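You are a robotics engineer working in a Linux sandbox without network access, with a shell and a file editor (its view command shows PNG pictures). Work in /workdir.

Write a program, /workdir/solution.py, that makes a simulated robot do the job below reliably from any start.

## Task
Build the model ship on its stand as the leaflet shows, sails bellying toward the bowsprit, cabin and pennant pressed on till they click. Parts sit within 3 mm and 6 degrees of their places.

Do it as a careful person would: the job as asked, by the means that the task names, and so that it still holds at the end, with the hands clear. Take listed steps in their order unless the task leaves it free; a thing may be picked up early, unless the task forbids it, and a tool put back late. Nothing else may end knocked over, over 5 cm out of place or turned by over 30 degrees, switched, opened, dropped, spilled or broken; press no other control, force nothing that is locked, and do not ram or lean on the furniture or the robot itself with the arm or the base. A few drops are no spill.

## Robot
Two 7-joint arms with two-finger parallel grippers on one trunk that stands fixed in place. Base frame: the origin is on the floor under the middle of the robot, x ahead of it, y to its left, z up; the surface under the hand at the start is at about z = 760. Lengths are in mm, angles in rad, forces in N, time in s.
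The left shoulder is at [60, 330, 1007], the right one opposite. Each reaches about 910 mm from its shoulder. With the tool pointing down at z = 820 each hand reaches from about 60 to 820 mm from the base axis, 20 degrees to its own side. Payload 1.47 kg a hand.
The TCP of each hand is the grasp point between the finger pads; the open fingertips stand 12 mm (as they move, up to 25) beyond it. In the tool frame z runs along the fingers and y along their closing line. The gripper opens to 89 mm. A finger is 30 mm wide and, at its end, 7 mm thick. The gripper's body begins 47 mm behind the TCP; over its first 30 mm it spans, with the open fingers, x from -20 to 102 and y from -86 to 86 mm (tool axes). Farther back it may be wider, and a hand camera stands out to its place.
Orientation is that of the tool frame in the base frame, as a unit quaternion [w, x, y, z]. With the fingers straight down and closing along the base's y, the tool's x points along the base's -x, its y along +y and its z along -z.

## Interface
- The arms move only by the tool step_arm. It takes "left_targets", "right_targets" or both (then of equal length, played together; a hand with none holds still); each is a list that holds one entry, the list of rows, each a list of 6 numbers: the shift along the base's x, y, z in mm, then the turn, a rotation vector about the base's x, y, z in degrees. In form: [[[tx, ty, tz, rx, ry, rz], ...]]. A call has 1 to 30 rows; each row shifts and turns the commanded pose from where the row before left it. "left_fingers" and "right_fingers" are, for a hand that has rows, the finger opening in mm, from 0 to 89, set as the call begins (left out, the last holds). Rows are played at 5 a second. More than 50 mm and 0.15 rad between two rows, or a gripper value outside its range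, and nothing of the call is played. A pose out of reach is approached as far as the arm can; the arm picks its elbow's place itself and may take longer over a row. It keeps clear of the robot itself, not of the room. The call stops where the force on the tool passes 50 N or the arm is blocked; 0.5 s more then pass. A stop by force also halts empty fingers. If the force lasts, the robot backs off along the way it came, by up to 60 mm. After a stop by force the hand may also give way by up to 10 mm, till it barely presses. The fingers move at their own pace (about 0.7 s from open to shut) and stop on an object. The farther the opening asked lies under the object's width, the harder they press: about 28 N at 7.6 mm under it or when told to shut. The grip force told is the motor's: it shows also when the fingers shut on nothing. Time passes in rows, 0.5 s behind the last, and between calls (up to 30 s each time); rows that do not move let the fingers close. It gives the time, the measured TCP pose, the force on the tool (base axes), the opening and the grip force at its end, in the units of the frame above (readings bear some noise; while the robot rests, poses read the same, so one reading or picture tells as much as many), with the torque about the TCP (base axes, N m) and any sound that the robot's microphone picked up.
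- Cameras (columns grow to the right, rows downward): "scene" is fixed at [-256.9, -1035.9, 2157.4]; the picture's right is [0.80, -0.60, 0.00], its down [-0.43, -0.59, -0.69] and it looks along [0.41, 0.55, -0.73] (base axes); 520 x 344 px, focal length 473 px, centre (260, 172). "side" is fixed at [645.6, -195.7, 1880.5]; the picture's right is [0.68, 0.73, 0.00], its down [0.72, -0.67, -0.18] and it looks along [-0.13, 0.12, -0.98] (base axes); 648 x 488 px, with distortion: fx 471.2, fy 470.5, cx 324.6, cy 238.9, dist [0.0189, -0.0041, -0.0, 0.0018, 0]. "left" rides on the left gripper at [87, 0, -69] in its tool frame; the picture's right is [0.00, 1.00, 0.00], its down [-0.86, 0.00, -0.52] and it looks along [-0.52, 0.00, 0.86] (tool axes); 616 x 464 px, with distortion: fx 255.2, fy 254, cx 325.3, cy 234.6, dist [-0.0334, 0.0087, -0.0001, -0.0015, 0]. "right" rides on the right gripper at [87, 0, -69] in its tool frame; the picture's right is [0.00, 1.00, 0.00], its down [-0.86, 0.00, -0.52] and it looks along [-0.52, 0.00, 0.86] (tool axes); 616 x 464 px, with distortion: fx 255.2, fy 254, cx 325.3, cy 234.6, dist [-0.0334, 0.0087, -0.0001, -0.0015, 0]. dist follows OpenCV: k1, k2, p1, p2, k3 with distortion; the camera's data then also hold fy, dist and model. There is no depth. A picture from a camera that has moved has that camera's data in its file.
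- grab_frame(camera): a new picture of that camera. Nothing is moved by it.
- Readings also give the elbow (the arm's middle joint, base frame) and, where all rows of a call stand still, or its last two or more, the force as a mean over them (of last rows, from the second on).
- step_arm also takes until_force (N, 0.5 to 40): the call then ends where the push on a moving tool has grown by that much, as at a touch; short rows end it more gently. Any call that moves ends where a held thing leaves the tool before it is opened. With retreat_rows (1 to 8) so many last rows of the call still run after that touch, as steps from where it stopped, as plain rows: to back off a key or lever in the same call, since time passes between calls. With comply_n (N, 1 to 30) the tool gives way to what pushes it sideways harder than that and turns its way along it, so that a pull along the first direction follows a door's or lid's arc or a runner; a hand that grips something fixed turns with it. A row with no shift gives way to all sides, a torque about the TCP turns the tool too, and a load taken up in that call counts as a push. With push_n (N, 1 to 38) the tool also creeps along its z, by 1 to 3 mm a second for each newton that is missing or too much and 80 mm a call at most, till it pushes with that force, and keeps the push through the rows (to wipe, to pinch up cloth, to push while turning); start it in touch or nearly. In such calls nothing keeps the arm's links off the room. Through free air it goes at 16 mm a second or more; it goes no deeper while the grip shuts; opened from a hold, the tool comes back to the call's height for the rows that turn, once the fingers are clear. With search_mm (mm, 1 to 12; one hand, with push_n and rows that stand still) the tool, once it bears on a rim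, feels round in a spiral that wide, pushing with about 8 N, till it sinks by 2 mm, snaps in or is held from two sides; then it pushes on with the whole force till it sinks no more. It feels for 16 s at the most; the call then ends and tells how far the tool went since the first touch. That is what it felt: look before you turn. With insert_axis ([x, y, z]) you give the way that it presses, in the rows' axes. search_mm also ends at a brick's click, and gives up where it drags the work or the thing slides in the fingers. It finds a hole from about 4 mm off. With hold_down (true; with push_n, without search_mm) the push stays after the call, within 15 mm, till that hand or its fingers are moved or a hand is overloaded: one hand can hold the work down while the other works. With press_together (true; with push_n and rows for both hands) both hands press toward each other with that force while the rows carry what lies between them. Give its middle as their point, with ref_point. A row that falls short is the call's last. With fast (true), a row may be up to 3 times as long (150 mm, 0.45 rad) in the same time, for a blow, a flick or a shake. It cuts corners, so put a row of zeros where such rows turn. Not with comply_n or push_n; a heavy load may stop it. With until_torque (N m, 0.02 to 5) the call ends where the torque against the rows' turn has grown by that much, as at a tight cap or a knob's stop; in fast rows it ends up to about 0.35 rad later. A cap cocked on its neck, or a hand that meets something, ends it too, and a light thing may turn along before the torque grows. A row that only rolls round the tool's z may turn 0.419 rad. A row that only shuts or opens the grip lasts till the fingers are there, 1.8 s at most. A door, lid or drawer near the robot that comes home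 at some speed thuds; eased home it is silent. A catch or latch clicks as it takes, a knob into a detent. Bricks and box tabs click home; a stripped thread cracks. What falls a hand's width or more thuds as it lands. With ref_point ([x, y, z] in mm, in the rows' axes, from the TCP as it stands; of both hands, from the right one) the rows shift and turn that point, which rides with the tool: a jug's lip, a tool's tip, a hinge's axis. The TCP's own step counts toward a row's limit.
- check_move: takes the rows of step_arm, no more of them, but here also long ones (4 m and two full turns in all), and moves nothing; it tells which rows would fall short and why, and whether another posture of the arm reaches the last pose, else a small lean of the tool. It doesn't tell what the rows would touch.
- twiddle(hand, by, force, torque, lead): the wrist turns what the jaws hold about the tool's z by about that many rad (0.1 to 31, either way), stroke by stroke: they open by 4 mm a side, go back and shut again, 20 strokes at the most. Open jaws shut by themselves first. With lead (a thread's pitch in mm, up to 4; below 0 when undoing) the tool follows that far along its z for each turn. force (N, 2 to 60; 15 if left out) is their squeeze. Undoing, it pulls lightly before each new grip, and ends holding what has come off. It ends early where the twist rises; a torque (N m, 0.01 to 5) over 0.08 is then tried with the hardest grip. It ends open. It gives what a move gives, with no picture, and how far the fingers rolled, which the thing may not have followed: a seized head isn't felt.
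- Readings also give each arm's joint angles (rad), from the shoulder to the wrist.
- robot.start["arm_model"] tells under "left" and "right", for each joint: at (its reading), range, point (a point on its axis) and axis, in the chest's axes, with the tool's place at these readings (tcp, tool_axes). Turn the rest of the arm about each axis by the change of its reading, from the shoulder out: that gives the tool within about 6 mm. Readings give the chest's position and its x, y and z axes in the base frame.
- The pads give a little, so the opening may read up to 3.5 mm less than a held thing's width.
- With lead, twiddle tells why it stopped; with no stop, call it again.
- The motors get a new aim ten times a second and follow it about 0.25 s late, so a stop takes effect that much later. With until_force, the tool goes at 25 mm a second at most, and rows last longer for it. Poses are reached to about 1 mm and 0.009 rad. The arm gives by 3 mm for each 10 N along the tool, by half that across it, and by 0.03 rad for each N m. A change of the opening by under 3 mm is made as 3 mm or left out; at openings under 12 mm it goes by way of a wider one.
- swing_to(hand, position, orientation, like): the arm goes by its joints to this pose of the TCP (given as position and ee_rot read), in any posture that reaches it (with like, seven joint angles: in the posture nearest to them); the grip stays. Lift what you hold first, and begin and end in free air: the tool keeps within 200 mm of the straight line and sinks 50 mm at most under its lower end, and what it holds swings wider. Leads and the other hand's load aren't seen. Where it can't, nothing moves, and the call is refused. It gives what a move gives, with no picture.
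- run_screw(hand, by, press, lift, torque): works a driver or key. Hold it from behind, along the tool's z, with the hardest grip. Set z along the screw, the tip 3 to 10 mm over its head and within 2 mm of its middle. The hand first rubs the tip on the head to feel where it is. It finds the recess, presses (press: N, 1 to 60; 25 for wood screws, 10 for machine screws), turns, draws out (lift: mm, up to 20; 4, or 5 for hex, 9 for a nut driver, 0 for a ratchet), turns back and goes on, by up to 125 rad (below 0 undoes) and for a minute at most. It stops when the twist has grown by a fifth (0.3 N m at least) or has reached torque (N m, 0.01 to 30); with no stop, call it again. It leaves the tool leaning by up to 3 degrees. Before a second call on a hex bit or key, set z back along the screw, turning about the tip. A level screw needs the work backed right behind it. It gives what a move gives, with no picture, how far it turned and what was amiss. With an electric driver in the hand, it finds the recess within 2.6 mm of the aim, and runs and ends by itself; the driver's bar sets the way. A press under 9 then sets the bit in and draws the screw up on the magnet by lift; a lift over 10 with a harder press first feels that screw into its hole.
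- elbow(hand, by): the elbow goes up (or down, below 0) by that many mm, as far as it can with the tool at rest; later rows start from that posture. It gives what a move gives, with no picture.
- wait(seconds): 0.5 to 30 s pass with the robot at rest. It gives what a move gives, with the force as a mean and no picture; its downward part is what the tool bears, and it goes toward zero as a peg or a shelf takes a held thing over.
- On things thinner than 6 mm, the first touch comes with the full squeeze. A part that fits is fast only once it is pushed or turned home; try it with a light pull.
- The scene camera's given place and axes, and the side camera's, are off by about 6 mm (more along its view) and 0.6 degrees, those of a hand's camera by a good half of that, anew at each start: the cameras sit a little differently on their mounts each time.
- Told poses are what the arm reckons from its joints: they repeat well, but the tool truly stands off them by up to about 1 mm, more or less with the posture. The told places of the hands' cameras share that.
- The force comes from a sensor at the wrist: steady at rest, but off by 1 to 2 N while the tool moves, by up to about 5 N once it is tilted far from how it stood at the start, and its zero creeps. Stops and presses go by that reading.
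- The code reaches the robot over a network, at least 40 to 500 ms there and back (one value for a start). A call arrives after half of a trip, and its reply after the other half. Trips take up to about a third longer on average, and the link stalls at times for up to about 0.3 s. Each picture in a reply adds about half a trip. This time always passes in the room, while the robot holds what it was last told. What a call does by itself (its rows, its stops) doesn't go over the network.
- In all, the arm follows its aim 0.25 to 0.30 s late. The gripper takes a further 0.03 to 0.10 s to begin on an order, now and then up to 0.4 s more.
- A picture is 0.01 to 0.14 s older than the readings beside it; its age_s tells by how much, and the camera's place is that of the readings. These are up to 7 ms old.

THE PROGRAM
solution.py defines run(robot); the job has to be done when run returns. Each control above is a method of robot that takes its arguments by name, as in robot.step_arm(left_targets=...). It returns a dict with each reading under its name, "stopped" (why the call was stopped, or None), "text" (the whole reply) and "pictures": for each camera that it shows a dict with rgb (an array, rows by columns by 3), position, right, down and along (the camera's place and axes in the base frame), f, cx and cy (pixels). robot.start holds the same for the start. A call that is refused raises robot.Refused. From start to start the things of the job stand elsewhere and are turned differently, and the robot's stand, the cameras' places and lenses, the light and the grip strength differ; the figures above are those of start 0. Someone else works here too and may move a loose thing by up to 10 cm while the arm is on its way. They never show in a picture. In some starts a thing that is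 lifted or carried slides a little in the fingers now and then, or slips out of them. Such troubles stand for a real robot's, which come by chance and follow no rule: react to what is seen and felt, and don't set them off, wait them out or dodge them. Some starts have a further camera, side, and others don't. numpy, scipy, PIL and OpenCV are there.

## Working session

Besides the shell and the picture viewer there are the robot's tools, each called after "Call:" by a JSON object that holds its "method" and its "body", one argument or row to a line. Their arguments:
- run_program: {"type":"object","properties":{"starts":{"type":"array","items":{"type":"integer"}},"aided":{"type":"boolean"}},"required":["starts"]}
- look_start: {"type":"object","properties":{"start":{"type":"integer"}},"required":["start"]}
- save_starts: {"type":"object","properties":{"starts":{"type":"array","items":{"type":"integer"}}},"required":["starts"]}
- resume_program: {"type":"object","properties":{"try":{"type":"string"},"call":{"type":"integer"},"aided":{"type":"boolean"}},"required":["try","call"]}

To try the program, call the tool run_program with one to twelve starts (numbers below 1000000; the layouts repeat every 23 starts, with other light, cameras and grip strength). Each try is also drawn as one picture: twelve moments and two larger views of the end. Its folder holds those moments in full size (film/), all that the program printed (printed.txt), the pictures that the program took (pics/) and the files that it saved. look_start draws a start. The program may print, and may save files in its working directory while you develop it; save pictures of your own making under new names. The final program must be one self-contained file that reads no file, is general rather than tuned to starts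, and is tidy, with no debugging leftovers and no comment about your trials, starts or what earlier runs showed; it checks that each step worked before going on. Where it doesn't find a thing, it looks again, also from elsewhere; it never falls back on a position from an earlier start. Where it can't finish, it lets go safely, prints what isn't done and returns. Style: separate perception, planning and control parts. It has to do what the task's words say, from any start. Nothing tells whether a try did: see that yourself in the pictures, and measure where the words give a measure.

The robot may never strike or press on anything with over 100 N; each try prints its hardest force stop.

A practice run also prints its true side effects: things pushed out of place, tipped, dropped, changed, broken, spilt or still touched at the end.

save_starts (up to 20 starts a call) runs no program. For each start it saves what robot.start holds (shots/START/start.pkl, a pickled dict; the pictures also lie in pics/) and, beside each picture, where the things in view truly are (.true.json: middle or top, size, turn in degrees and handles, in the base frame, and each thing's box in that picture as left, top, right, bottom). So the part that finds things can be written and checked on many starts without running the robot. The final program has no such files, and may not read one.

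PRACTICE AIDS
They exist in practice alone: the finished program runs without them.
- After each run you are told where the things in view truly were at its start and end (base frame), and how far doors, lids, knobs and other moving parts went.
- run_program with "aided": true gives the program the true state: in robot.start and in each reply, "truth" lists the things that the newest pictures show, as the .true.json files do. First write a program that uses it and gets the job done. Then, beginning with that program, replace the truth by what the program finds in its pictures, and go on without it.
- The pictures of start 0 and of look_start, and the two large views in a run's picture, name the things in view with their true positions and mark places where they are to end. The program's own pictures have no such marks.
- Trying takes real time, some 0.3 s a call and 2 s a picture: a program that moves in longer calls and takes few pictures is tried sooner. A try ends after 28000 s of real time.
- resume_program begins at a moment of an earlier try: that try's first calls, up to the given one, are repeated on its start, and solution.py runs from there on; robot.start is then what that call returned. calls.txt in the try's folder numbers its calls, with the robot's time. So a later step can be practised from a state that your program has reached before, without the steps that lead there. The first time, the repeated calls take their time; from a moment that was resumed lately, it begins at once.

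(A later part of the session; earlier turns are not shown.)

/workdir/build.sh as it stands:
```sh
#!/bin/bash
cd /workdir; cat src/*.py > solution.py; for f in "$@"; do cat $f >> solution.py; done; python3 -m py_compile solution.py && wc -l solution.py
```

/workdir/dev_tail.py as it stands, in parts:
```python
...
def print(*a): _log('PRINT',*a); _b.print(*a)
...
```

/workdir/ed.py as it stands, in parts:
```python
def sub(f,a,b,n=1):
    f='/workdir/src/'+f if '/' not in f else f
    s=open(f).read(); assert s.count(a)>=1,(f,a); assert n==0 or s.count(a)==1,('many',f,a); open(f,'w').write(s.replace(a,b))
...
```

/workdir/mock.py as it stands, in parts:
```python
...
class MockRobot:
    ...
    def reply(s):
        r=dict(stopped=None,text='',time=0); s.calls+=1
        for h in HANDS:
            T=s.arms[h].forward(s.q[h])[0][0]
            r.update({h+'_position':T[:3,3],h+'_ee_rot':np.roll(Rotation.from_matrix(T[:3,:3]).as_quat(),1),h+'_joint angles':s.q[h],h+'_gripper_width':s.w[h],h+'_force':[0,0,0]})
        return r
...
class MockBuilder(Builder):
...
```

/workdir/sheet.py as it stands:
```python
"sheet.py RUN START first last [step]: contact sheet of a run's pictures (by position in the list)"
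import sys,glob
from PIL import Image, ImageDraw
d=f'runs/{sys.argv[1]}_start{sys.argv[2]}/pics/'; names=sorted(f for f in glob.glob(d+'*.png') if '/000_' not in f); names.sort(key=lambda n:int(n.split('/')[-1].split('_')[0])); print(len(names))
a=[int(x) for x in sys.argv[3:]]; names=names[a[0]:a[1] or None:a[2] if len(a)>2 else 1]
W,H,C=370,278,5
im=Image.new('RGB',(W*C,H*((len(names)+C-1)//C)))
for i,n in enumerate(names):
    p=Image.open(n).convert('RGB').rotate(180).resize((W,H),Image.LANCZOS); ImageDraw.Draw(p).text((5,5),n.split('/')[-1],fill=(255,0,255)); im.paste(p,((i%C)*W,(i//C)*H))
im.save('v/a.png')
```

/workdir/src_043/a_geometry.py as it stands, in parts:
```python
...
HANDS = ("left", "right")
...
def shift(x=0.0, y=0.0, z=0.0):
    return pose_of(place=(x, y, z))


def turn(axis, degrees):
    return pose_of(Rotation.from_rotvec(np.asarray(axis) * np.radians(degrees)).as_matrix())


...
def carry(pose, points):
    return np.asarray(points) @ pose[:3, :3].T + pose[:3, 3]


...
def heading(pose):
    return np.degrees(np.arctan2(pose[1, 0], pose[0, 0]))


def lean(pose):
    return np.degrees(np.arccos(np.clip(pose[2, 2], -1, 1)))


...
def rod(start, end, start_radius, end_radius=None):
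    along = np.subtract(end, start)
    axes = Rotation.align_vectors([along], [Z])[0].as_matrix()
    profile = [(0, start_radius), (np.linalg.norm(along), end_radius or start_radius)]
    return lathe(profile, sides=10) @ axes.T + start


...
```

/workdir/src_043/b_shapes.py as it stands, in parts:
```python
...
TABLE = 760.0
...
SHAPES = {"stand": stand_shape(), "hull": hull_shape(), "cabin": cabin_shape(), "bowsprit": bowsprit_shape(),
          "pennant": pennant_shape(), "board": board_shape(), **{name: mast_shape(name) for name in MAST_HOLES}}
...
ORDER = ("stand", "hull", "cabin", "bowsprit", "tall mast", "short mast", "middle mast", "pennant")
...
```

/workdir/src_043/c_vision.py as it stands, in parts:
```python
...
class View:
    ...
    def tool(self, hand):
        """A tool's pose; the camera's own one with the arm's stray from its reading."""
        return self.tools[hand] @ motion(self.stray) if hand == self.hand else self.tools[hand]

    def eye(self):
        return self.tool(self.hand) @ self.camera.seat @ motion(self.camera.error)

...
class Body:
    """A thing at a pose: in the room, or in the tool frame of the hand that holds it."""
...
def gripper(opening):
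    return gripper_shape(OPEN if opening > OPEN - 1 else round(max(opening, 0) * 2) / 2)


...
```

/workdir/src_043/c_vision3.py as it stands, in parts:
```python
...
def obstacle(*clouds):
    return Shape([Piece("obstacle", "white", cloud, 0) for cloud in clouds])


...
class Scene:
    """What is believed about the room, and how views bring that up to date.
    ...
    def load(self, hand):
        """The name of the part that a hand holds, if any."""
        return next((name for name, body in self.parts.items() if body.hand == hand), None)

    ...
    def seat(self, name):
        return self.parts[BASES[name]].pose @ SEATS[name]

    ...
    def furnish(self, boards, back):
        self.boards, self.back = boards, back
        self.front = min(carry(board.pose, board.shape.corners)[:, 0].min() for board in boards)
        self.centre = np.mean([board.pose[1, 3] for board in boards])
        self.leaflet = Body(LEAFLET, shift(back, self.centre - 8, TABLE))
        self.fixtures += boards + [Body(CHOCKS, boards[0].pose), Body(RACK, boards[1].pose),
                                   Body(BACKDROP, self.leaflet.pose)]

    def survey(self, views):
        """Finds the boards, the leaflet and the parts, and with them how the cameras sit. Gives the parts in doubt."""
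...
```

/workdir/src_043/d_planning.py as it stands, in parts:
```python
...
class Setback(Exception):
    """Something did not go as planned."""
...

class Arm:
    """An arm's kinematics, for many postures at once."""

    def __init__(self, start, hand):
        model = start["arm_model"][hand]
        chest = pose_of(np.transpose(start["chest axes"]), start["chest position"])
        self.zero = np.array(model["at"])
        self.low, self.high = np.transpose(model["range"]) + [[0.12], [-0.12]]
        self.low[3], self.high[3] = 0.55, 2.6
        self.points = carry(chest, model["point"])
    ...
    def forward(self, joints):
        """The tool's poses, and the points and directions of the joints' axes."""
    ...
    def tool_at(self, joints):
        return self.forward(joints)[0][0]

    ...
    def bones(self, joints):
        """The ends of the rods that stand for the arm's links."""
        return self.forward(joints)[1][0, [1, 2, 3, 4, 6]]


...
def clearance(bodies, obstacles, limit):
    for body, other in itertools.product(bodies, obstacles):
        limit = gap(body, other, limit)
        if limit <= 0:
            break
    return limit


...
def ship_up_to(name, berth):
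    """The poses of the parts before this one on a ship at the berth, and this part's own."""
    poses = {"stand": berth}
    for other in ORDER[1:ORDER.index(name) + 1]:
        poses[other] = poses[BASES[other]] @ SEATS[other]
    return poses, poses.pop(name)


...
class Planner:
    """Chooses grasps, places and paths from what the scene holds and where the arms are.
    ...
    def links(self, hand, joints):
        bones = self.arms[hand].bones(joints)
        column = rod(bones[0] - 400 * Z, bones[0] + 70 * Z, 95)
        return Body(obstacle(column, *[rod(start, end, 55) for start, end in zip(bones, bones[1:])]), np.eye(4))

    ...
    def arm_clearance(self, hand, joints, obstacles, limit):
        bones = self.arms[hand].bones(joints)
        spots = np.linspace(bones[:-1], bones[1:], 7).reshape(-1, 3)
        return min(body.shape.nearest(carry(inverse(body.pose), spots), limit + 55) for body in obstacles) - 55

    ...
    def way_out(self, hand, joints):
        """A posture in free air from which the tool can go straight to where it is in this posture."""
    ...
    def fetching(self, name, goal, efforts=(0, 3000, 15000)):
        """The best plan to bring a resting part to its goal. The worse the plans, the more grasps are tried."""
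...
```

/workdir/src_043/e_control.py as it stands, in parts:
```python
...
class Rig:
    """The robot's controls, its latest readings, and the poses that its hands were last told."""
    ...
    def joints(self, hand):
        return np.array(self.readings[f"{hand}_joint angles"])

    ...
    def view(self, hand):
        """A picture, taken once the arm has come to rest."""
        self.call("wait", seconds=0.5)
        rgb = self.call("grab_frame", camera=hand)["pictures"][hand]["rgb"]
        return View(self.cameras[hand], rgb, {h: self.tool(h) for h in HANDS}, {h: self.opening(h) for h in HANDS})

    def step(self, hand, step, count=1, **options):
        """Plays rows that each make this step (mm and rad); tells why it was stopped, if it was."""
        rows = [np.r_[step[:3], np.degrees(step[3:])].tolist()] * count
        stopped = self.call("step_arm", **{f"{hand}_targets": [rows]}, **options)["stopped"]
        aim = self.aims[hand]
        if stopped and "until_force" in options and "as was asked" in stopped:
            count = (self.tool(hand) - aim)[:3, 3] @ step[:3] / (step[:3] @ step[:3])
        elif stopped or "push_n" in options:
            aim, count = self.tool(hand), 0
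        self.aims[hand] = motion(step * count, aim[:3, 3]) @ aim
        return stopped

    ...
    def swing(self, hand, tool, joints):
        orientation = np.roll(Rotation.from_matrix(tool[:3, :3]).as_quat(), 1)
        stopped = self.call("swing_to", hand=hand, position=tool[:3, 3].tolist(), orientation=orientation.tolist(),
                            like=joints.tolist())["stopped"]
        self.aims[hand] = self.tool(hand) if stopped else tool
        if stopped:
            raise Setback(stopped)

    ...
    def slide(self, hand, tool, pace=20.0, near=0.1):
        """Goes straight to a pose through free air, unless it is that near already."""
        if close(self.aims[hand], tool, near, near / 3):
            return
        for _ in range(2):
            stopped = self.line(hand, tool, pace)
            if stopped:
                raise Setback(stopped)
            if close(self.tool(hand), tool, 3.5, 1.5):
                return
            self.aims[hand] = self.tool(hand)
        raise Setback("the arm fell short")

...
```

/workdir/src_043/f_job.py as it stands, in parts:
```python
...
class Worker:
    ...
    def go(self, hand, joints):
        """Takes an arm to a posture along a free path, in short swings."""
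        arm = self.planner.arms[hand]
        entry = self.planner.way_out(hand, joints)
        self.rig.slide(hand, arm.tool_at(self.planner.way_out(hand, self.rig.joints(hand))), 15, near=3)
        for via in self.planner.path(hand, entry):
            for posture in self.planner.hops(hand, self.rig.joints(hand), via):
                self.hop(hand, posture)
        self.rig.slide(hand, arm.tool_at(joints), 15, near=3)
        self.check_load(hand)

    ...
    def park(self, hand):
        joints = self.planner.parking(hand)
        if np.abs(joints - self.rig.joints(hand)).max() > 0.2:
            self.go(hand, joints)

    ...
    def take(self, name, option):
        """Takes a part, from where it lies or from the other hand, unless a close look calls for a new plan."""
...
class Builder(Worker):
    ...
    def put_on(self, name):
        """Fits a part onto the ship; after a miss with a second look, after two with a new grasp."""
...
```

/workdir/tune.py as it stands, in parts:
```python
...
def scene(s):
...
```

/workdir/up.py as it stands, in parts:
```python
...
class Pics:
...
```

```bash
cd /workdir; awk '{print $1,$2,$4}' runs/043_start122/calls.txt | sed -n 230,440p | tr '\n' ';' | sed 's/step_arm/st/g; s/swing_to/SW/g; s/grab_frame/PIC/g'; python3 sheet.py 043 122 -15 0; sed -n '/    def can_slide/,/    def hops/p' src/d_planning.py; sed -n '/    def hops/,/    def vantage/p' src/d_planning.py
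```

```text
230 457.7 st;231 459.1 st;232 460.5 st;233 461.9 st;234 463.3 st;235 464.6 st;236 466.0 st;237 467.4 st;238 468.8 st;239 470.2 st;240 471.6 st;241 472.9 st;242 474.3 st;243 475.7 st;244 477.1 st;245 479.4 st;246 481.6 st;247 483.9 SW;248 485.2 SW;249 487.0 SW;250 488.4 st;251 490.7 st;252 492.2 st;253 493.6 wait;254 494.0 PIC;255 496.2 st;256 497.6 wait;257 498.1 PIC;258 499.9 st;259 501.3 wait;260 501.7 PIC;261 508.4 SW;262 510.0 SW;263 512.2 st;264 515.8 SW;265 517.4 SW;266 519.1 SW;267 521.1 st;268 522.8 st;269 524.4 st;270 525.9 wait;271 526.3 PIC;272 528.6 st;273 530.0 wait;274 530.4 PIC;275 532.2 st;276 533.6 wait;277 534.1 PIC;278 537.7 st;279 538.8 st;280 545.1 st;281 546.5 st;282 548.7 st;283 550.2 wait;284 550.6 PIC;285 553.0 st;286 556.6 SW;287 559.0 SW;288 561.4 SW;289 562.9 st;290 564.3 wait;291 564.8 PIC;292 567.0 st;293 568.4 wait;294 568.8 PIC;295 570.6 st;296 572.1 wait;297 572.5 PIC;298 577.5 st;299 578.9 wait;300 579.3 PIC;301 581.4 st;302 584.1 st;303 586.7 st;304 587.9 st;305 589.0 st;306 594.1 st;307 595.2 st;308 596.6 st;309 599.0 st;310 600.7 st;311 602.3 st;312 603.7 wait;313 604.1 PIC;314 606.3 st;315 607.7 wait;316 608.1 PIC;317 610.0 st;318 611.4 wait;319 612.0 PIC;320 625.5 SW;321 627.0 SW;322 628.9 SW;323 630.8 st;324 634.2 SW;325 636.1 SW;326 637.6 SW;327 639.1 SW;328 640.7 SW;329 643.4 st;330 647.2 st;331 648.3 st;332 649.5 st;333 651.5 wait;334 662.2 st;335 667.3 SW;336 670.0 SW;337 672.6 SW;338 674.4 st;339 676.7 st;340 678.0 st;341 679.1 st;342 681.0 wait;343 694.6 st;344 699.9 SW;345 702.2 SW;346 704.3 SW;347 706.9 st;348 709.0 st;349 710.2 st;350 711.3 st;351 713.3 wait;352 725.6 st;353 730.2 SW;354 732.6 st;355 734.4 st;356 736.1 st;357 737.8 st;358 740.3 st;359 742.5 st;360 744.0 st;361 745.2 st;362 746.4 st;363 747.6 st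;364 748.8 st;365 750.0 st;366 752.0 wait;367 764.4 st;368 766.4 st;369 767.6 st;370 769.5 wait;371 771.4 st;372 772.5 st;373 774.4 wait;374 776.2 st;375 777.5 st;376 779.3 wait;377 781.3 st;378 782.6 st;379 784.5 wait;380 786.4 st;381 787.6 st;382 789.6 wait;383 791.5 st;384 792.7 st;385 794.6 wait;386 796.7 st;387 797.9 st;388 799.8 wait;389 801.9 st;390 803.0 st;391 805.0 wait;392 807.0 st;393 808.2 st;394 810.1 wait;395 812.1 st;396 813.2 st;397 815.2 wait;398 817.5 st;399 818.6 st;400 820.6 wait;401 822.7 st;402 823.9 st;403 825.8 wait;404 827.8 st;405 829.0 st;406 830.9 wait;407 833.0 st;408 834.1 st;409 836.0 wait;410 838.0 st;411 839.1 st;412 841.1 wait;413 843.1 st;414 844.3 st;415 846.2 wait;416 848.2 st;417 849.5 st;418 851.5 wait;419 853.5 st;420 854.6 st;421 856.6 wait;422 858.6 st;423 859.8 st;424 861.8 wait;425 863.8 st;426 864.9 st;427 867.1 st;428 868.2 st;429 870.3 st;430 871.6 st;62
    def can_slide(self, hand, tool, margin):
        """Whether a hand can go straight to a nearby pose, with a margin or no less room than it has."""
        start, obstacles = self.rig.tool(hand), self.surroundings(hand)
        rooms = [clearance(self.hand_bodies(hand, blend(start, tool, share)), obstacles, margin)
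                 for share in np.linspace(0, 1, 6)]
        return min(rooms) >= min(margin, rooms[0] - 0.5) and self.arms[hand].follows(self.rig.joints(hand), tool)

    # ---- paths

    def way_out(self, hand, joints):
        """A posture in free air from which the tool can go straight to where it is in this posture."""
        arm, obstacles = self.arms[hand], self.surroundings(hand)
        tool, room = arm.tool_at(joints), self.room_at(hand, joints, obstacles, FREE_AIR)
        if room >= FREE_AIR:
            return joints
        slants = [unit(carry(turn(Z, angle), X) + rise * Z) for rise in (1, 0.1) for angle in range(0, 360, 30)]
        best = (room, joints)
        for way in [Z, -tool[:3, 2]] + slants:
            posture, least = joints, room
            for distance in range(10, 140, 10):
                (posture,), (reached,) = arm.solve(shift(*way * distance) @ tool, posture, rounds=3, ease=0)
                ahead = self.room_at(hand, posture, obstacles, FREE_AIR)
                least = min(least, ahead)
                if not reached or least < min(room - 1, 10):
                    break
                merit = ahead + (least - room) - distance / 50 + 10 * (ahead >= FREE_AIR)
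                best = max(best, (merit, posture), key=lambda pair: pair[0])
                if ahead >= FREE_AIR:
                    break
        return best[1]

    def waypoints(self, hand, start, goal):
        """Random postures about the way between two postures, ever farther from it."""
        arm, random = self.arms[hand], self.random
        for spread in (1, 1.5, 2, 2, 3, 3, 3, 4, 4, 4):
            seeds = start + (goal - start) * random.uniform(-0.3, 1.3, (50, 1)).clip(0, 1)
            tools = arm.forward(seeds)[0]
            tools[:, :3, 3] += random.uniform((-45, -45, -5), (45, 45, 80), (len(seeds), 3)) * spread
            tilts = Rotation.from_rotvec(random.normal(size=(len(seeds), 3)) * 0.12 * spread)
            tools[:, :3, :3] = tilts.as_matrix() @ tools[:, :3, :3]
            yield from arm.solve(tools, seeds, rounds=12, ease=0)[0]

    def path(self, hand, goal, wary=True):
        """Postures to pass on the way to a posture, such that the joints can go straight between them.

        A load stays over the table unless there is no other way.
        """
        start, obstacles = self.rig.joints(hand), self.surroundings(hand)
        ends = [(end, self.room_at(hand, end, obstacles, MARGIN, wary)) for end in (start, goal)]
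        if ends[1][1] <= 0:
            raise Setback("there is no room for the hand where it should go")

        def progress(one, other):
            """The share of the straight way between two postures that is free."""
            length, along, free = np.abs(other - one) @ LEVERS + 1, 0.0, 0.0
            while free < length:
                joints = one + (other - one) * along / length
                room = self.room_at(hand, joints, obstacles, 70, wary)
                if room < min([MARGIN] + [least - 2 + 0.06 * np.abs(joints - end) @ LEVERS for end, least in ends]):
                    break
                free, along = along, min(along + max(room, 12), length)
            return free / length

        def grow(tree, target):
            """Extends a tree of routes toward a posture; gives the new route and whether it gets there."""
            route = min(tree, key=lambda route: np.linalg.norm((route[-1] - target) * LEVERS))
            share = progress(route[-1], target)
            if share > 0.1:
                tree.append(route := route + [route[-1] + (target - route[-1]) * (1 if share == 1 else 0.8 * share)])
            return route, share == 1

        trees, routes = ([[start]], [[goal]]), []
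        for index, waypoint in enumerate(itertools.chain([goal], self.waypoints(hand, start, goal))):
            one, _ = grow(trees[index % 2], waypoint)
            other, met = grow(trees[1 - index % 2], one[-1])
            if met:
                route, short = (one + other[-2::-1])[::-1 if index % 2 else 1], [0]
                while short[-1] < len(route) - 1:
                    short.append(next(far for far in range(len(route) - 1, short[-1], -1)
                                      if far == short[-1] + 1 or progress(route[short[-1]], route[far]) == 1))
                routes.append(np.array(route)[short])
                if len(short) == 2 or len(routes) > 5:
                    break
        if not routes and wary:
            return self.path(hand, goal, False)
        if not routes:
            raise Setback("there is no free path")
        return min(routes, key=lambda route: (np.abs(np.diff(route, axis=0)) @ LEVERS + 60).sum())[1:]

    def hops(self, hand, start, end):
    def hops(self, hand, start, end):
        """Postures on the joints' straight way, for one swing each.

        A swing may stray toward the tool's straight way, so that must be close compared with the room there.
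        """
        arm, obstacles, middle = self.arms[hand], self.surroundings(hand), (start + end) / 2
        corners = np.vstack([carry(body.pose, body.shape.corners) for body in self.hand_bodies(hand, np.eye(4))])
        beeline = blend(arm.tool_at(start), arm.tool_at(end), 0.5)
        stray = np.linalg.norm(carry(beeline, corners) - carry(arm.tool_at(middle), corners), axis=1).max()
        rooms = (self.room_at(hand, joints, obstacles, 3 * stray + 1, False) for joints in np.linspace(start, end, 9))
        if np.all(np.abs(end - start) < [0.9] * 6 + [2.0]) and (stray < 4 or all(room > 3 * stray for room in rooms)):
            return [end]
        return self.hops(hand, start, middle) + self.hops(hand, middle, end)

    def parking(self, hand):
        """A posture out of the other arm's way."""
        x = self.scene.front + 110 if self.scene.load(hand) else 400
        tools = [shift(x, SIDES[hand] * y, z) @ turn(Z, yaw) @ DOWN for yaw in (0, 180, 90, -90)
                 for y, z in ((480, 1060), (560, 1120))]
        joints, strains = self.arms[hand].postures(tools)
        costs = strains + 0.3 * np.abs(joints - self.rig.joints(hand)).sum(1)
        cramped = [self.room_at(hand, posture, self.obstacles(), 30) < 30 for posture in joints]
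        return joints[np.lexsort((costs, cramped))[0]]

    def vantage(self, hand, point, distance, taken):
```

View /workdir/runs/043_start122/film.png

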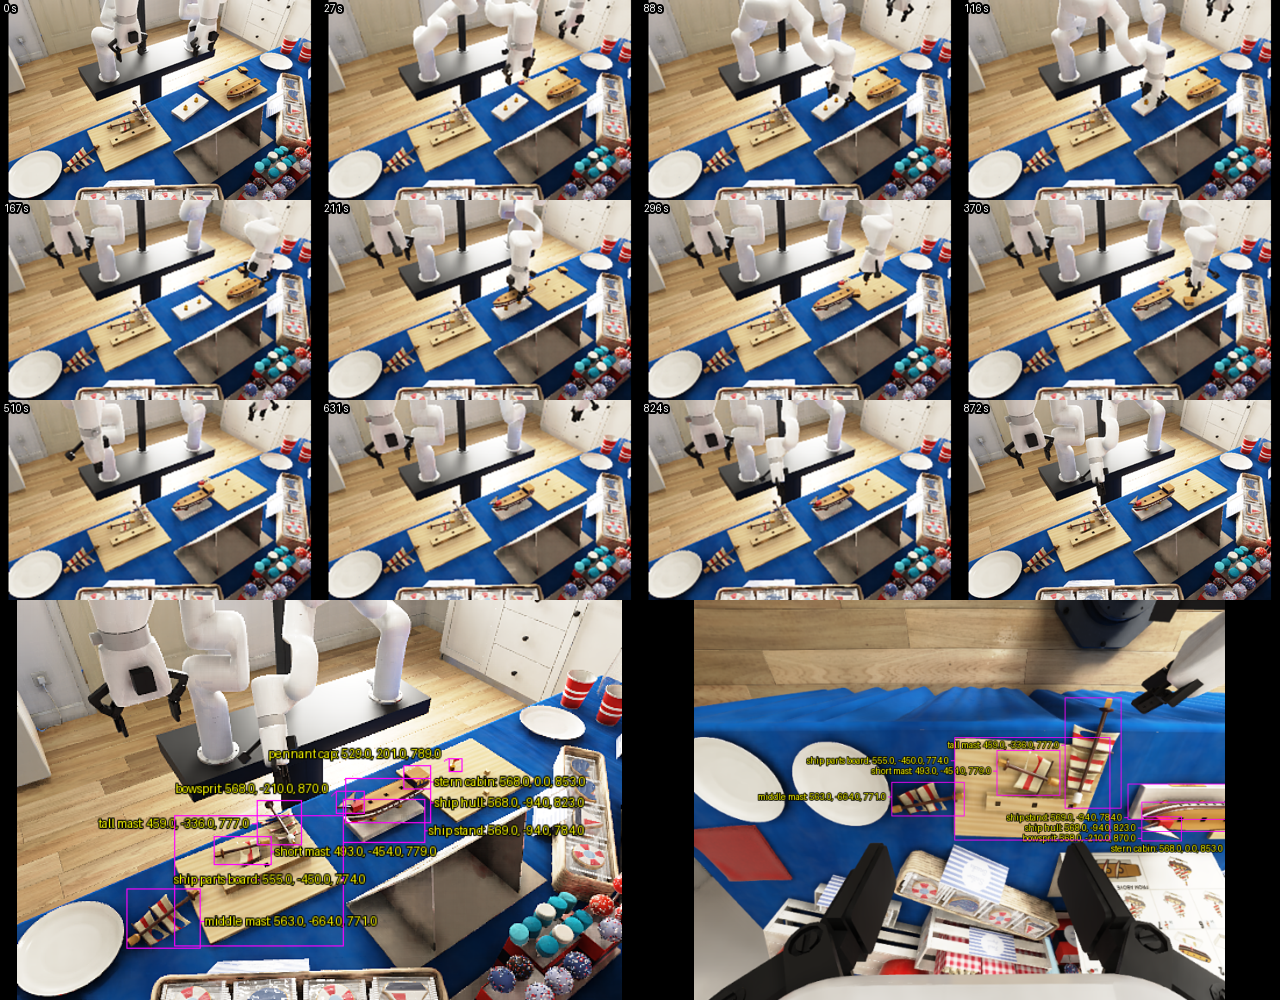

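```bash
cd /workdir && cat fake.py; sed -n '/^class Planner/,/def can_slide/p' src/d_planning.py; python3 - <<'EOF'
from lib import *
L=pickle.load(open('v/scene7.pkl','rb'))
for k,P in L['parts'].items(): print(k,carry(P,SHAPES[k].centre).round(),round(heading(P)),round(lean(P)),P[:3,3].round())
EOF
ls shots | tr '\n' ' '
```

```text
"fake dev.pkl for an unaided run: whole ship at a berth"
from up import *
import sys
run,s,call,x,y=sys.argv[1],*map(int,sys.argv[2:6])
P=Pics(run,s); sc=Scene(); sc.survey(P.survey); st=pickle.load(open(f'shots/{s}/start.pkl','rb'))
st={k:v for k,v in st.items() if k!='pictures'}|{'pictures':{h:st['pictures'][h] for h in HANDS}}
berth=shift(x,y,TABLE)@turn(Z,-90); poses,seat=ship_up_to('pennant',berth); poses['pennant']=seat
S=dict(step='fake',parts={n:(p,None) for n,p in poses.items()},lost={},built=list(ORDER),boards=[b.pose for b in sc.boards],back=sc.back,berth=berth,grasps={},cams={h:(c.error,c.gain,None) for h,c in P.cams.items()},readings={},tried=[],book=[{'cabin'},Counter(),Counter(),Counter()])
pickle.dump(dict(start=st,states={call:S}),open(f'runs/{run}_start{s}/dev.pkl','wb'))
class Planner:
    """Chooses grasps, places and paths from what the scene holds and where the arms are.

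    tried lists the tool's poses in the grasps so far, and nooks the places where a part could not be gripped.
    """

    def __init__(self, start, scene, rig):
        self.arms = {hand: Arm(start, hand) for hand in HANDS}
        self.scene, self.rig = scene, rig
        self.random = np.random.default_rng(0)
        self.tried, self.nooks = [], []

    # ---- clearances

    def obstacles(self, *but):
        return self.scene.fixtures + self.scene.resting(*but)

    def hand_bodies(self, hand, tool, *but):
        """A hand as it is now, with its load, at a pose of the tool."""
        loads = [Body(body.shape, tool @ body.pose) for body in self.scene.others(*but) if body.hand == hand]
        return [Body(gripper(self.rig.opening(hand)), tool)] + loads

    def links(self, hand, joints):
        bones = self.arms[hand].bones(joints)
        column = rod(bones[0] - 400 * Z, bones[0] + 70 * Z, 95)
        return Body(obstacle(column, *[rod(start, end, 55) for start, end in zip(bones, bones[1:])]), np.eye(4))

    def surroundings(self, hand, *but):
        """All that a hand must keep clear of: the room, and the other arm with its load."""
        other = OTHER[hand]
        arm = self.hand_bodies(other, self.rig.tool(other), *but) + [self.links(other, self.rig.joints(other))]
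        return self.obstacles(*but) + arm

    def arm_clearance(self, hand, joints, obstacles, limit):
        bones = self.arms[hand].bones(joints)
        spots = np.linspace(bones[:-1], bones[1:], 7).reshape(-1, 3)
        return min(body.shape.nearest(carry(inverse(body.pose), spots), limit + 55) for body in obstacles) - 55

    def room_at(self, hand, joints, obstacles, limit, wary=True):
        """How much room a hand, its load and its arm have in a posture. If wary, the table's edge bounds the load."""
        bodies = self.hand_bodies(hand, self.arms[hand].tool_at(joints))
        for load in bodies[1:] * wary:
            limit = min(limit, max(carry(load.pose, load.shape.centre)[0] - self.scene.front - 15, 5))
        return clearance(bodies, obstacles, self.arm_clearance(hand, joints, obstacles, limit))

    def can_slide(self, hand, tool, margin):
stand [560. -98. 784.] -79 0 [560. -98. 760.]
hull [625. 209. 796.] -90 0 [625. 210. 769.]
cabin [486. 372. 779.] 160 14 [486. 369. 767.]
bowsprit [455.  95. 799.] 67 0 [446.  72. 769.]
tall mast [ 459. -336.  777.] 58 78 [ 372. -321.  766.]
short mast [ 492. -455.  778.] 143 85 [ 475. -500.  782.]
middle mast [ 563. -664.  772.] 23 92 [ 549. -600.  782.]
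pennant [529. 202. 789.] 76 0 [527. 191. 769.]
0 1 10 105 108 11 110 12 13 14 15 16 17 18 19 2 20 21 22 3 4 5 6 7 8 9 
```

Call:
{"method": "save_starts", "body": {
  "starts": [122]
}}

```text
shots/122: start.pkl, pics/000_scene.true.json, pics/000_right.true.json, pics/000_left.true.json, pics/000_side.true.json
```

```bash
cd /workdir && export OMP_NUM_THREADS=1 OPENBLAS_NUM_THREADS=1 && cat > fake2.py <<'EOF'
"fake dev.pkl for 122: ship up to the bowsprit"
from up import *
run,s='043',122
P=Pics(run,s); sc=Scene(); sc.survey(P.survey); st=pickle.load(open(f'shots/{s}/start.pkl','rb'))
st={k:v for k,v in st.items() if k!='pictures'}|{'pictures':{h:st['pictures'][h] for h in HANDS}}
berth=shift(569,-94,TABLE)@turn(Z,-90); poses,seat=ship_up_to('tall mast',berth)
parts={n:(b.pose,None) for n,b in sc.parts.items()}|{n:(p,None) for n,p in poses.items()}
S=dict(step='fake',parts=parts,lost={},built=list(ORDER[:4]),boards=[b.pose for b in sc.boards],back=sc.back,berth=berth,grasps={},cams={h:(c.error,c.gain,None) for h,c in P.cams.items()},readings={},tried=[],book=[{'cabin'},Counter(),Counter(),Counter()])
pickle.dump(dict(start=st,states={366:S,319:S}),open(f'runs/{run}_start{s}/dev.pkl','wb'))
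print({n:p[:3,3].round() for n,(p,_) in parts.items()})
EOF
time python3 fake2.py && cat > hook.py <<'EOF'
def _st(b,tag):
    print(tag,*[(h,b.rig.tool(h)[:3,3].round(),b.rig.tool(h)[:3,2].round(2).tolist(),b.rig.joints(h).round(2).tolist()) for h in HANDS])
_cc=Rig.call
def _c3(self,control,**k):
    try: r=_cc(self,control,**k)
    except Refusal as e: _b.print('REFUSED',str(e)[:400],'like',np.round(k.get('like',0),2).tolist(),np.round(k.get('position',0)).tolist()); raise
    for h in HANDS:
        if h+'_targets' in k and 'until_force' not in k and _N[0]<430:
            t=r['text']; odd=[l for l in t.split('\n') if not l.startswith(('left_','right_','time','chest'))]
            if any('short' in l or 'reach' in l or 'clear' in l for l in odd): _b.print('STEP',' | '.join(odd)[:400],self.joints(h).round(2).tolist(),self.tool(h)[:3,3].round())
    return r
Rig.call=_c3
def _hook(b):
    _st(b,'stuck')
    for f in (lambda: b.park('left'), lambda: b.rig.swing('left',b.planner.arms['left'].tool_at(b.planner.arms['left'].parked),b.planner.arms['left'].parked)):
        try: f(); _st(b,'parked'); break
        except Setback as e: print('failed',e); _st(b,'now')
    o=b.planner.fetching('tall mast',b.scene.seat('tall mast')).picking
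    print('option',o.hand,o.joints.round(2).tolist(),o.cost)
    try: b.take('tall mast',o)
    except Setback as e: print('failed',e)
    _st(b,'end'); raise SystemExit
EOF
python3 mkres.py 043 122 366 hook.py
```

```text
{'stand': array([569., -94., 760.]), 'hull': array([569., -94., 795.]), 'tall mast': array([ 371., -321.,  765.]), 'middle mast': array([ 549., -600.,  781.]), 'short mast': array([ 474., -500.,  781.]), 'cabin': array([569.,   0., 840.]), 'bowsprit': array([ 569., -186.,  840.]), 'pennant': array([526., 191., 769.])}
2886 solution.py
fake
real	0m23.871s
user	0m23.600s
sys	0m0.244s
```

Call:
{"method": "resume_program", "body": {
  "try": "043_start122",
  "call": 366
}}

```text
start 122: the program ran to its end; ended at 785 s after 14 calls; force stops 0; side effects: none; picture: runs/045_start122/film.png
truly, at the start (base frame, mm): ship stand middle [561.0, -98.0, 784.0], turned -79.0 degrees; ship hull middle [625.0, 210.0, 796.0], turned -90.0 degrees; short mast middle [493.0, -454.0, 779.0], turned 143.0 degrees; tall mast middle [459.0, -336.0, 777.0], turned 58.0 degrees; middle mast middle [563.0, -664.0, 771.0], turned 23.0 degrees; bowsprit middle [456.0, 95.0, 799.0], turned 67.0 degrees; stern cabin middle [486.0, 372.0, 779.0], turned 160.0 degrees; pennant cap middle [529.0, 201.0, 789.0], turned 76.0 degrees; ship parts board middle [565.0, 205.0, 771.0], turned -90.0 degrees; ship parts board middle [555.0, -450.0, 774.0], turned -93.0 degrees; leaflet middle [830.0, -120.0, 893.0], turned -90.0 degrees; striped menu card middle [794.0, 256.0, 802.0], turned -55.0 degrees
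truly, at the end (base frame, mm): ship stand middle [570.0, -91.0, 784.0], turned -90.0 degrees; ship hull middle [579.0, -87.0, 830.0], turned -82.0 degrees; short mast middle [493.0, -454.0, 779.0], turned 143.0 degrees; tall mast middle [459.0, -336.0, 777.0], turned 58.0 degrees; middle mast middle [563.0, -664.0, 771.0], turned 23.0 degrees; bowsprit middle [706.0, 83.0, 770.0], turned 105.0 degrees; stern cabin middle [569.0, 10.0, 848.0], turned -81.0 degrees; pennant cap middle [531.0, 208.0, 789.0], turned 76.0 degrees; ship parts board middle [555.0, -450.0, 774.0], turned -93.0 degrees
 can: row 1 (row 1: the arm would meet the other arm; short by 15.0 mm and 0.0 rad) | left joints allow a turn about the tool's z of: [0.0, -0.873] [1.84, 0.83, -0.71, 1.82, -0.34, 0.31, -0.53] [ 339. -259.  790.]
STEP left hand out of reach, approached as far as the arm can: row 1 (row 1: the arm would meet the other arm; short by 15.0 mm and 0.0 rad) | left joints allow a turn about the tool's z of: [0.0, -0.873] [1.84, 0.83, -0.71, 1.82, -0.34, 0.31, -0.53] [ 339. -259.  790.]
failed the arm fell short
now ('left', array([ 339., -259.,  790.]), [0.6, -0.18, -0.78], [1.84, 0.83, -0.71, 1.82, -0.34, 0.31, -0.53]) ('right', array([ 400., -559., 1120.]), [0.0, -0.0, -1.0], [-0.57, -0.22, -0.02, 1.83, -0.0, 1.52, 2.55])
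parked ('left', array([ 400.,  560., 1120.]), [0.0, -0.01, -1.0], [-0.54, -0.21, -0.05, 1.83, -0.01, 1.53, 2.56]) ('right', array([ 400., -559., 1120.]), [0.0, -0.0, -1.0], [-0.57, -0.22, -0.02, 1.83, -0.0, 1.52, 2.55])
option left [1.12, 0.86, 0.09, 1.47, -1.32, 0.58, 2.11] 4.04386849707354
REFUSED swing_to was refused: it found no way there; nothing moved like [1.14, 0.67, 0.12, 1.65, -1.28, 0.63, 2.1] [354.0, -300.0, 844.0]
STEP left hand out of reach, approached as far as the arm can: row 1 (row 1: the arm would meet the other arm; short by 10.0 mm and 0.0 rad) | left joints allow a turn about the tool's z of: [0.0, -0.873] [1.71, 0.75, -0.61, 1.71, -0.67, 0.32, 1.81] [ 354. -300.  844.]
STEP left hand out of reach, approached as far as the arm can: row 1 (row 1: the arm would meet the other arm; short by 10.0 mm and 0.0 rad) | left joints allow a turn about the tool's z of: [0.0, -0.873] [1.71, 0.75, -0.61, 1.71, -0.67, 0.32, 1.81] [ 354. -300.  844.]
failed the arm fell short
end ('left', array([ 354., -300.,  844.]), [0.65, -0.29, -0.71], [1.71, 0.75, -0.61, 1.71, -0.67, 0.32, 1.81]) ('right', array([ 400., -559., 1119.]), [0.0, -0.0, -1.0], [-0.57, -0.22, -0.02, 1.83, -0.0, 1.52, 2.55])
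Traceback (most recent call last):
  File "solution.py", line 2844, in run
    try: _run(robot)
         ~~~~^^^^^^^
  File "solution.py", line 2863, in _run
    b.survey=lambda: _hook(b); b.build()
                               ~~~~~~~^^
  File "solution.py", line 2743, in build
    self.survey()
    ~~~~~~~~~~~^^
  File "solution.py", line 2863, in <lambda>
    b.survey=lambda: _hook(b); b.build()
                     ~~~~~^^^
  File "solution.py", line 2886, in _hook
    _st(b,'end'); raise SystemExit
                  ^^^^^^^^^^^^^^^^
SystemExit
```

```bash
cd /workdir && export OMP_NUM_THREADS=1 OPENBLAS_NUM_THREADS=1 && cat > t58.py <<'EOF'
from lib import *
st=pickle.load(open('shots/122/start.pkl','rb'))
class R: pass
pl=Planner(st,Scene(),R()); L,Rr=pl.arms['left'],pl.arms['right']
qr=np.array([-0.57,-0.22,-0.02,1.83,0,1.52,2.55]); other=pl.links('right',qr)
print('right bones',Rr.bones(qr).round(), 'all pts',Rr.forward(qr)[1][0].round())
for q in ([1.84,0.83,-0.71,1.82,-0.34,0.31,-0.53],[1.71,0.75,-0.61,1.71,-0.67,0.32,1.81],[1.14,0.67,0.12,1.65,-1.28,0.63,2.1],[1.12,0.86,0.09,1.47,-1.32,0.58,2.11]):
    q=np.array(q); print('pts',L.forward(q)[1][0].round().tolist())
    for i,p in enumerate(other.shape.pieces):
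        o=Body(obstacle(p.points),np.eye(4))
        print('  piece',i,'arm %.0f'%pl.arm_clearance('left',q,[o],200),'hand %.0f'%clearance([Body(gripper(20),L.tool_at(q))],[o],200),end=';')
    print()
EOF
python3 t58.py; grep -l "other arm" runs/*/log.txt | head; grep -h "REFUSED" runs/*/log.txt | cut -c1-160 | sed 's/^ *[0-9]* *[0-9]* *//' | sort | uniq -c | sort -rn | head
```

```text
right bones [[  60. -330. 1007.]
 [   6. -295. 1293.]
 [  49. -324. 1304.]
 [ 335. -516. 1369.]
 [ 400. -559. 1272.]] all pts [[  60. -330. 1007.]
 [  60. -330. 1007.]
 [   6. -295. 1293.]
 [  49. -324. 1304.]
 [ 335. -516. 1369.]
 [ 335. -516. 1369.]
 [ 400. -559. 1272.]]
pts [[60.0, 330.0, 1007.0], [60.0, 330.0, 1007.0], [3.0, 122.0, 1205.0], [28.0, 87.0, 1175.0], [203.0, -141.0, 973.0], [203.0, -141.0, 973.0], [249.0, -233.0, 905.0]]
  piece 0 arm 58 hand 28;  piece 1 arm 95 hand 67;  piece 2 arm 200 hand 200;  piece 3 arm 200 hand 200;  piece 4 arm 200 hand 200;
pts [[60.0, 330.0, 1007.0], [60.0, 330.0, 1007.0], [32.0, 132.0, 1221.0], [58.0, 97.0, 1192.0], [224.0, -159.0, 1018.0], [224.0, -159.0, 1018.0], [258.0, -258.0, 953.0]]
  piece 0 arm 62 hand 25;  piece 1 arm 94 hand 61;  piece 2 arm 200 hand 200;  piece 3 arm 200 hand 200;  piece 4 arm 200 hand 200;
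pts [[60.0, 330.0, 1007.0], [60.0, 330.0, 1007.0], [136.0, 165.0, 1237.0], [147.0, 125.0, 1204.0], [235.0, -167.0, 1029.0], [235.0, -167.0, 1029.0], [256.0, -256.0, 947.0]]
  piece 0 arm 62 hand 23;  piece 1 arm 93 hand 59;  piece 2 arm 200 hand 200;  piece 3 arm 200 hand 200;  piece 4 arm 200 hand 200;
pts [[60.0, 330.0, 1007.0], [60.0, 330.0, 1007.0], [157.0, 130.0, 1198.0], [167.0, 97.0, 1159.0], [271.0, -187.0, 980.0], [271.0, -187.0, 980.0], [292.0, -277.0, 898.0]]
  piece 0 arm 89 hand 30;  piece 1 arm 121 hand 73;  piece 2 arm 200 hand 200;  piece 3 arm 200 hand 200;  piece 4 arm 200 hand 200;
     42 REFUSED swing_to was refused: it found no way there; nothing moved
```

```bash
cd /workdir && export OMP_NUM_THREADS=1 OPENBLAS_NUM_THREADS=1 && cat > p122.py <<'EOF'
from ed import *
sub(P,'''    def links(self, hand, joints):
        bones = self.arms[hand].bones(joints)
        column = rod(bones[0] - 400 * Z, bones[0] + 70 * Z, 95)
''','''    def links(self, hand, joints):
        """An arm as an obstacle, with the room that the robot keeps free round its base."""
        bones = self.arms[hand].bones(joints)
        column = rod(bones[0] - 400 * Z, bones[0] + 70 * Z, 125)
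''')
sub(P,'''class Arm:
''','''class Shortfall(Setback):
    """An arm went only part of the way, as at the end of its reach or near the other arm."""


class Arm:
''')
sub(E,'''        raise Setback("the arm fell short")''','''        raise Shortfall("the arm fell short")''')
sub(J,'''        self.rig.slide(hand, arm.tool_at(self.planner.way_out(hand, self.rig.joints(hand))), 15, near=3)
''','''        with suppress(Shortfall):
            self.rig.slide(hand, arm.tool_at(self.planner.way_out(hand, self.rig.joints(hand))), 15, near=3)
''')
EOF
python3 p122.py && cat > t59.py <<'EOF'
from lib import *
D=pickle.load(open('runs/043_start122/dev.pkl','rb')); S=D['states'][366]
import mock
r=mock.MockRobot(122); b=mock.MockBuilder(r); b.note=''; sc=b.scene; sc.furnish([Body(SHAPES['board'],P) for P in S['boards']],S['back']); sc.built=list(S['built']); sc.parts.update({n:Body(SHAPES[n],P,h) for n,(P,h) in S['parts'].items()})
r.q['right']=np.array([-0.57,-0.22,-0.02,1.83,0,1.52,2.55]); r.q['left']=np.array([1.84,0.83,-0.71,1.82,-0.34,0.31,-0.53]); b.rig.readings.update(r.reply()); b.rig.aims={h:b.rig.tool(h) for h in HANDS}
print('way out',b.planner.arms['left'].tool_at(b.planner.way_out('left',r.q['left']))[:3,3])
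t=time.time(); b.put_on('tall mast'); print(b.note,time.time()-t)
EOF
timeout 250 python3 t59.py; sed -n '/    def fetching/,/    def handover/p' src/d_planning.py
```

```text
way out [ 382.07 -259.77  831.04]
 ta:L7.7w24.1 >:R0.0@506,-430,910/0.0 29.45445680618286
    def fetching(self, name, goal, efforts=(0, 3000, 15000)):
        """The best plan to bring a resting part to its goal. The worse the plans, the more grasps are tried."""
        plans = [Plan()]
        for tries in efforts:
            pickings = self.pickings(name, tries)
            plans += [Plan(picking.cost + mounting.cost, picking) for end in goals_of(name, goal)
                      for mounting in self.mountings(name, end, dict.fromkeys(picking.grasp for picking in pickings))
                      for picking in pickings if picking.grasp is mounting.grasp and picking.hand == mounting.hand]
            if not any(plan.cost < 5 for plan in plans):
                plans.append(self.handover(name, goal, pickings))
            if any(plan.cost < (13 if tries else 7) for plan in plans):
                break
        return min(plans, key=lambda plan: plan.cost)

    def handover(self, name, goal, holdings):
```

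```bash
cd /workdir && export OMP_NUM_THREADS=1 OPENBLAS_NUM_THREADS=1 && cat > hook.py <<'EOF'
_CAP=1100
EOF
python3 mkres.py 043 122 366 hook.py; tail -4 mock.py; (nohup python3 mock.py > v/mock122.txt 2>&1 &)
```

```text
2871 solution.py
fake
    except Exception as e: b.note+=' CRASH '+traceback.format_exc()[-500:]
    return '%d %s%s %d calls %.0fs'%(n,None if b.berth is None else b.berth[:2,3].round(),b.note.replace('The ship is built.','OK'),r.calls,time.time()-t)
if __name__=='__main__':
    for o in Pool(2).imap(one,[int(a) for a in sys.argv[1:]] or range(23)): print(o,flush=True)
```

Call:
{"method": "resume_program", "body": {
  "try": "043_start122",
  "call": 366
}}

```text
start 122: the program ran to its end; ended at 1573 s after 397 calls; force stops 0; side effects: none; picture: runs/046_start122/film.png
truly, at the start (base frame, mm): ship stand middle [561.0, -98.0, 784.0], turned -79.0 degrees; ship hull middle [625.0, 210.0, 796.0], turned -90.0 degrees; short mast middle [493.0, -454.0, 779.0], turned 143.0 degrees; tall mast middle [459.0, -336.0, 777.0], turned 58.0 degrees; middle mast middle [563.0, -664.0, 771.0], turned 23.0 degrees; bowsprit middle [456.0, 95.0, 799.0], turned 67.0 degrees; stern cabin middle [486.0, 372.0, 779.0], turned 160.0 degrees; pennant cap middle [529.0, 201.0, 789.0], turned 76.0 degrees; ship parts board middle [565.0, 205.0, 771.0], turned -90.0 degrees; ship parts board middle [555.0, -450.0, 774.0], turned -93.0 degrees; leaflet middle [830.0, -120.0, 893.0], turned -90.0 degrees; striped menu card middle [794.0, 256.0, 802.0], turned -55.0 degrees
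truly, at the end (base frame, mm): ship stand middle [569.0, -94.0, 784.0], turned -90.0 degrees; ship hull middle [568.0, -94.0, 823.0], turned -90.0 degrees; short mast middle [564.0, -53.0, 888.0], turned -90.0 degrees; tall mast middle [565.0, -103.0, 928.0], turned -90.0 degrees; middle mast middle [565.0, -152.0, 905.0], turned -90.0 degrees; bowsprit middle [568.0, -210.0, 870.0], turned -92.0 degrees; stern cabin middle [568.0, 0.0, 853.0], turned -89.0 degrees; pennant cap middle [568.0, -105.0, 1043.0], turned -90.0 degrees; side plate middle [530.0, 640.0, 770.0], turned -90.0 degrees; ship parts board middle [555.0, -450.0, 774.0], turned -93.0 degrees
Setback: the pennant or the ship has shifted.
The ship is built.
```

```bash
cd /workdir && ./build.sh && awk 'length>120' solution.py | wc -l; cp solution.py sol_047.py; cp -r src src_047; cut -c1-330 v/mock122.txt
```

```text
2765 solution.py
0
0 [582. -59.] st:R0.7 hu:L0.2/0.1 ca:L1.3/0.1 bo:R1.0/0.8 ta:R3.6w7.2 >:L0.2@507,-279,916/0.2 sh:R4.2w7.2 >:L0.2@540,-308,894/0.2 mi:R0.4w7.6 >:L0.6@506,-256,924/0.6 pe:R2.8/2.7 [OK] 344 calls 133s
1 [578. -79.] ASIDE( pe:R4.1) st:R0.7 hu:L0.1/0.1 ca:L0.1/0.2 bo:L1.6/1.6 ta:R3.5w7.2 >:L0.2@682,-179,912/0.2 sh:R1.4w7.6 >:L0.2@730,-92,891/0.2 mi:R0.7w7.6 >:L0.7@731,-54,932/0.7 pe:R1.1/1.0 [OK] 379 calls 158s
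2 [577. -99.] st:R0.6 hu:L0.1/0.1 ca:L0.8/0.2 bo:R0.9/0.8 ta:L0.9w7.6 >:R0.0@531,-488,937/0.0 sh:R0.3w7.6 >:L0.2@543,-335,905/0.2 mi:R1.0w7.6 >:L0.8@489,-292,922/0.8 pe:R1.2/1.0 [OK] 364 calls 117s
3 [499.  59.] st:L0.7 hu:L0.1/0.0 ca:L2.1/0.8 bo:R1.0/0.9 ta:R0.3w7.6 >:L0.0@426,-195,967/0.0 sh:R1.0w7.6 >:L0.2@557,-143,922/0.2 mi:L0.9w7.6 >:R0.1@463,-313,976/0.1 pe:L1.7/1.0 [OK] 359 calls 122s
4 [598. -18.] st:R0.7 hu:L1.3/0.2 ca:L0.1/0.1 bo:L1.9/2.7 ta:R1.4w7.6 >:L0.2@737,-101,888/0.2 sh:R0.9w7.6 >:L0.2@746,15,935/0.2 mi:R0.3w7.6 >:L0.6@731,-24,899/0.6 pe:L4.3 >:R4.4@610,287,862/4.4 [OK] 368 calls 129s
5 [582. -68.] st:R0.7 hu:L1.2/0.7 ca:L0.1/0.2 bo:L1.5/1.6 ta:R1.4w7.6 >:L0.2@729,-8,897/0.2 sh:R1.1w7.6 >:L0.2@738,-96,912/0.2 mi:R3.6w7.2 >:L0.7@710,-59,931/0.7 pe:L2.7/3.3 [OK] 351 calls 113s
6 [ 567. -100.] st:R0.7 hu:L0.1/0.1 ca:L0.6/0.2 bo:R4.5 >:L1.6@728,-69,838/1.6 ta:R0.8w7.6 >:L0.2@700,-26,897/0.2 sh:L0.3w7.6 >:R0.2@683,-245,898/0.2 mi:L1.1w7.6 >:R0.0@726,-158,969/0.0 pe:L2.0/1.8 [OK] 390 calls 164s
7 [568. -93.] st:R0.7 hu:L0.0/0.1 ca:L0.5/0.2 bo:R0.9/0.8 ta:L7.6w24.1 >:R0.0@584,-475,1005/0.0 sh:R1.1w7.6 >:L0.2@539,-329,916/0.2 mi:R0.3w7.6 >:L0.7@547,-345,965/0.7 pe:R1.3/1.0 [OK] 357 calls 107s
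8 [636. -30.] st:R0.7 hu:L0.0/0.1 ca:L0.1/0.1 bo:R0.9/0.8 ta:R4.5w7.2 >:L0.2@559,-241,936/0.2 sh:R1.4w7.6 >:L0.2@621,-285,973/0.2 mi:R1.6w7.6 >:L0.9@548,-237,897/0.9 pe:L1.9/1.9 [OK] 354 calls 124s
9 [574.  23.] st:L0.7 hu:L0.1/0.1 ca:L0.1/0.1 bo:L1.2/0.9 ta:R0.4w7.6 >:L0.1@665,-134,954/0.1 sh:L1.2w7.6 >:R0.5@588,-327,906/0.5 mi:R0.5w7.6 >:L0.1@564,-265,931/0.1 pe:L1.0/1.2 [OK] 351 calls 123s
10 [576. -39.] st:R0.7 hu:L0.0/0.1 ca:L0.1/0.1 bo:L1.0/1.5 ta:R0.2w7.6 >:L0.2@479,-228,916/0.2 sh:R3.6w7.2 >:L0.2@534,-304,911/0.2 mi:R1.2w7.6 >:L0.6@496,-242,932/0.6 pe:R1.1/1.1 [OK] 350 calls 145s
11 [ 606. -110.] st:R0.6 hu:L0.2/0.2 ca:L0.2/0.8 bo:R1.8/1.6 ASIDE( mi:R3.6w7.2) ta:R3.6w7.2 >:L0.4@669,89,918/0.4 sh:R4.1w7.2 >:L0.2@710,155,900/0.2 mi:R0.3w7.6 >:L3.1@690,3,960/3.1 pe:L5.8 >:R3.7@695,152,911/3.7 [OK] 405 calls 230s
12 [545.  55.] st:L0.7 hu:L0.0/0.0 ca:L0.1/0.1 bo:L1.2/0.9 ta:R1.4w7.6 >:L0.0@498,-139,924/0.0 sh:L3.2w16.0/0.9 mi:R3.6w7.2 >:L0.1@585,-163,922/0.1 pe:L2.5/1.0 [OK] 335 calls 134s
```

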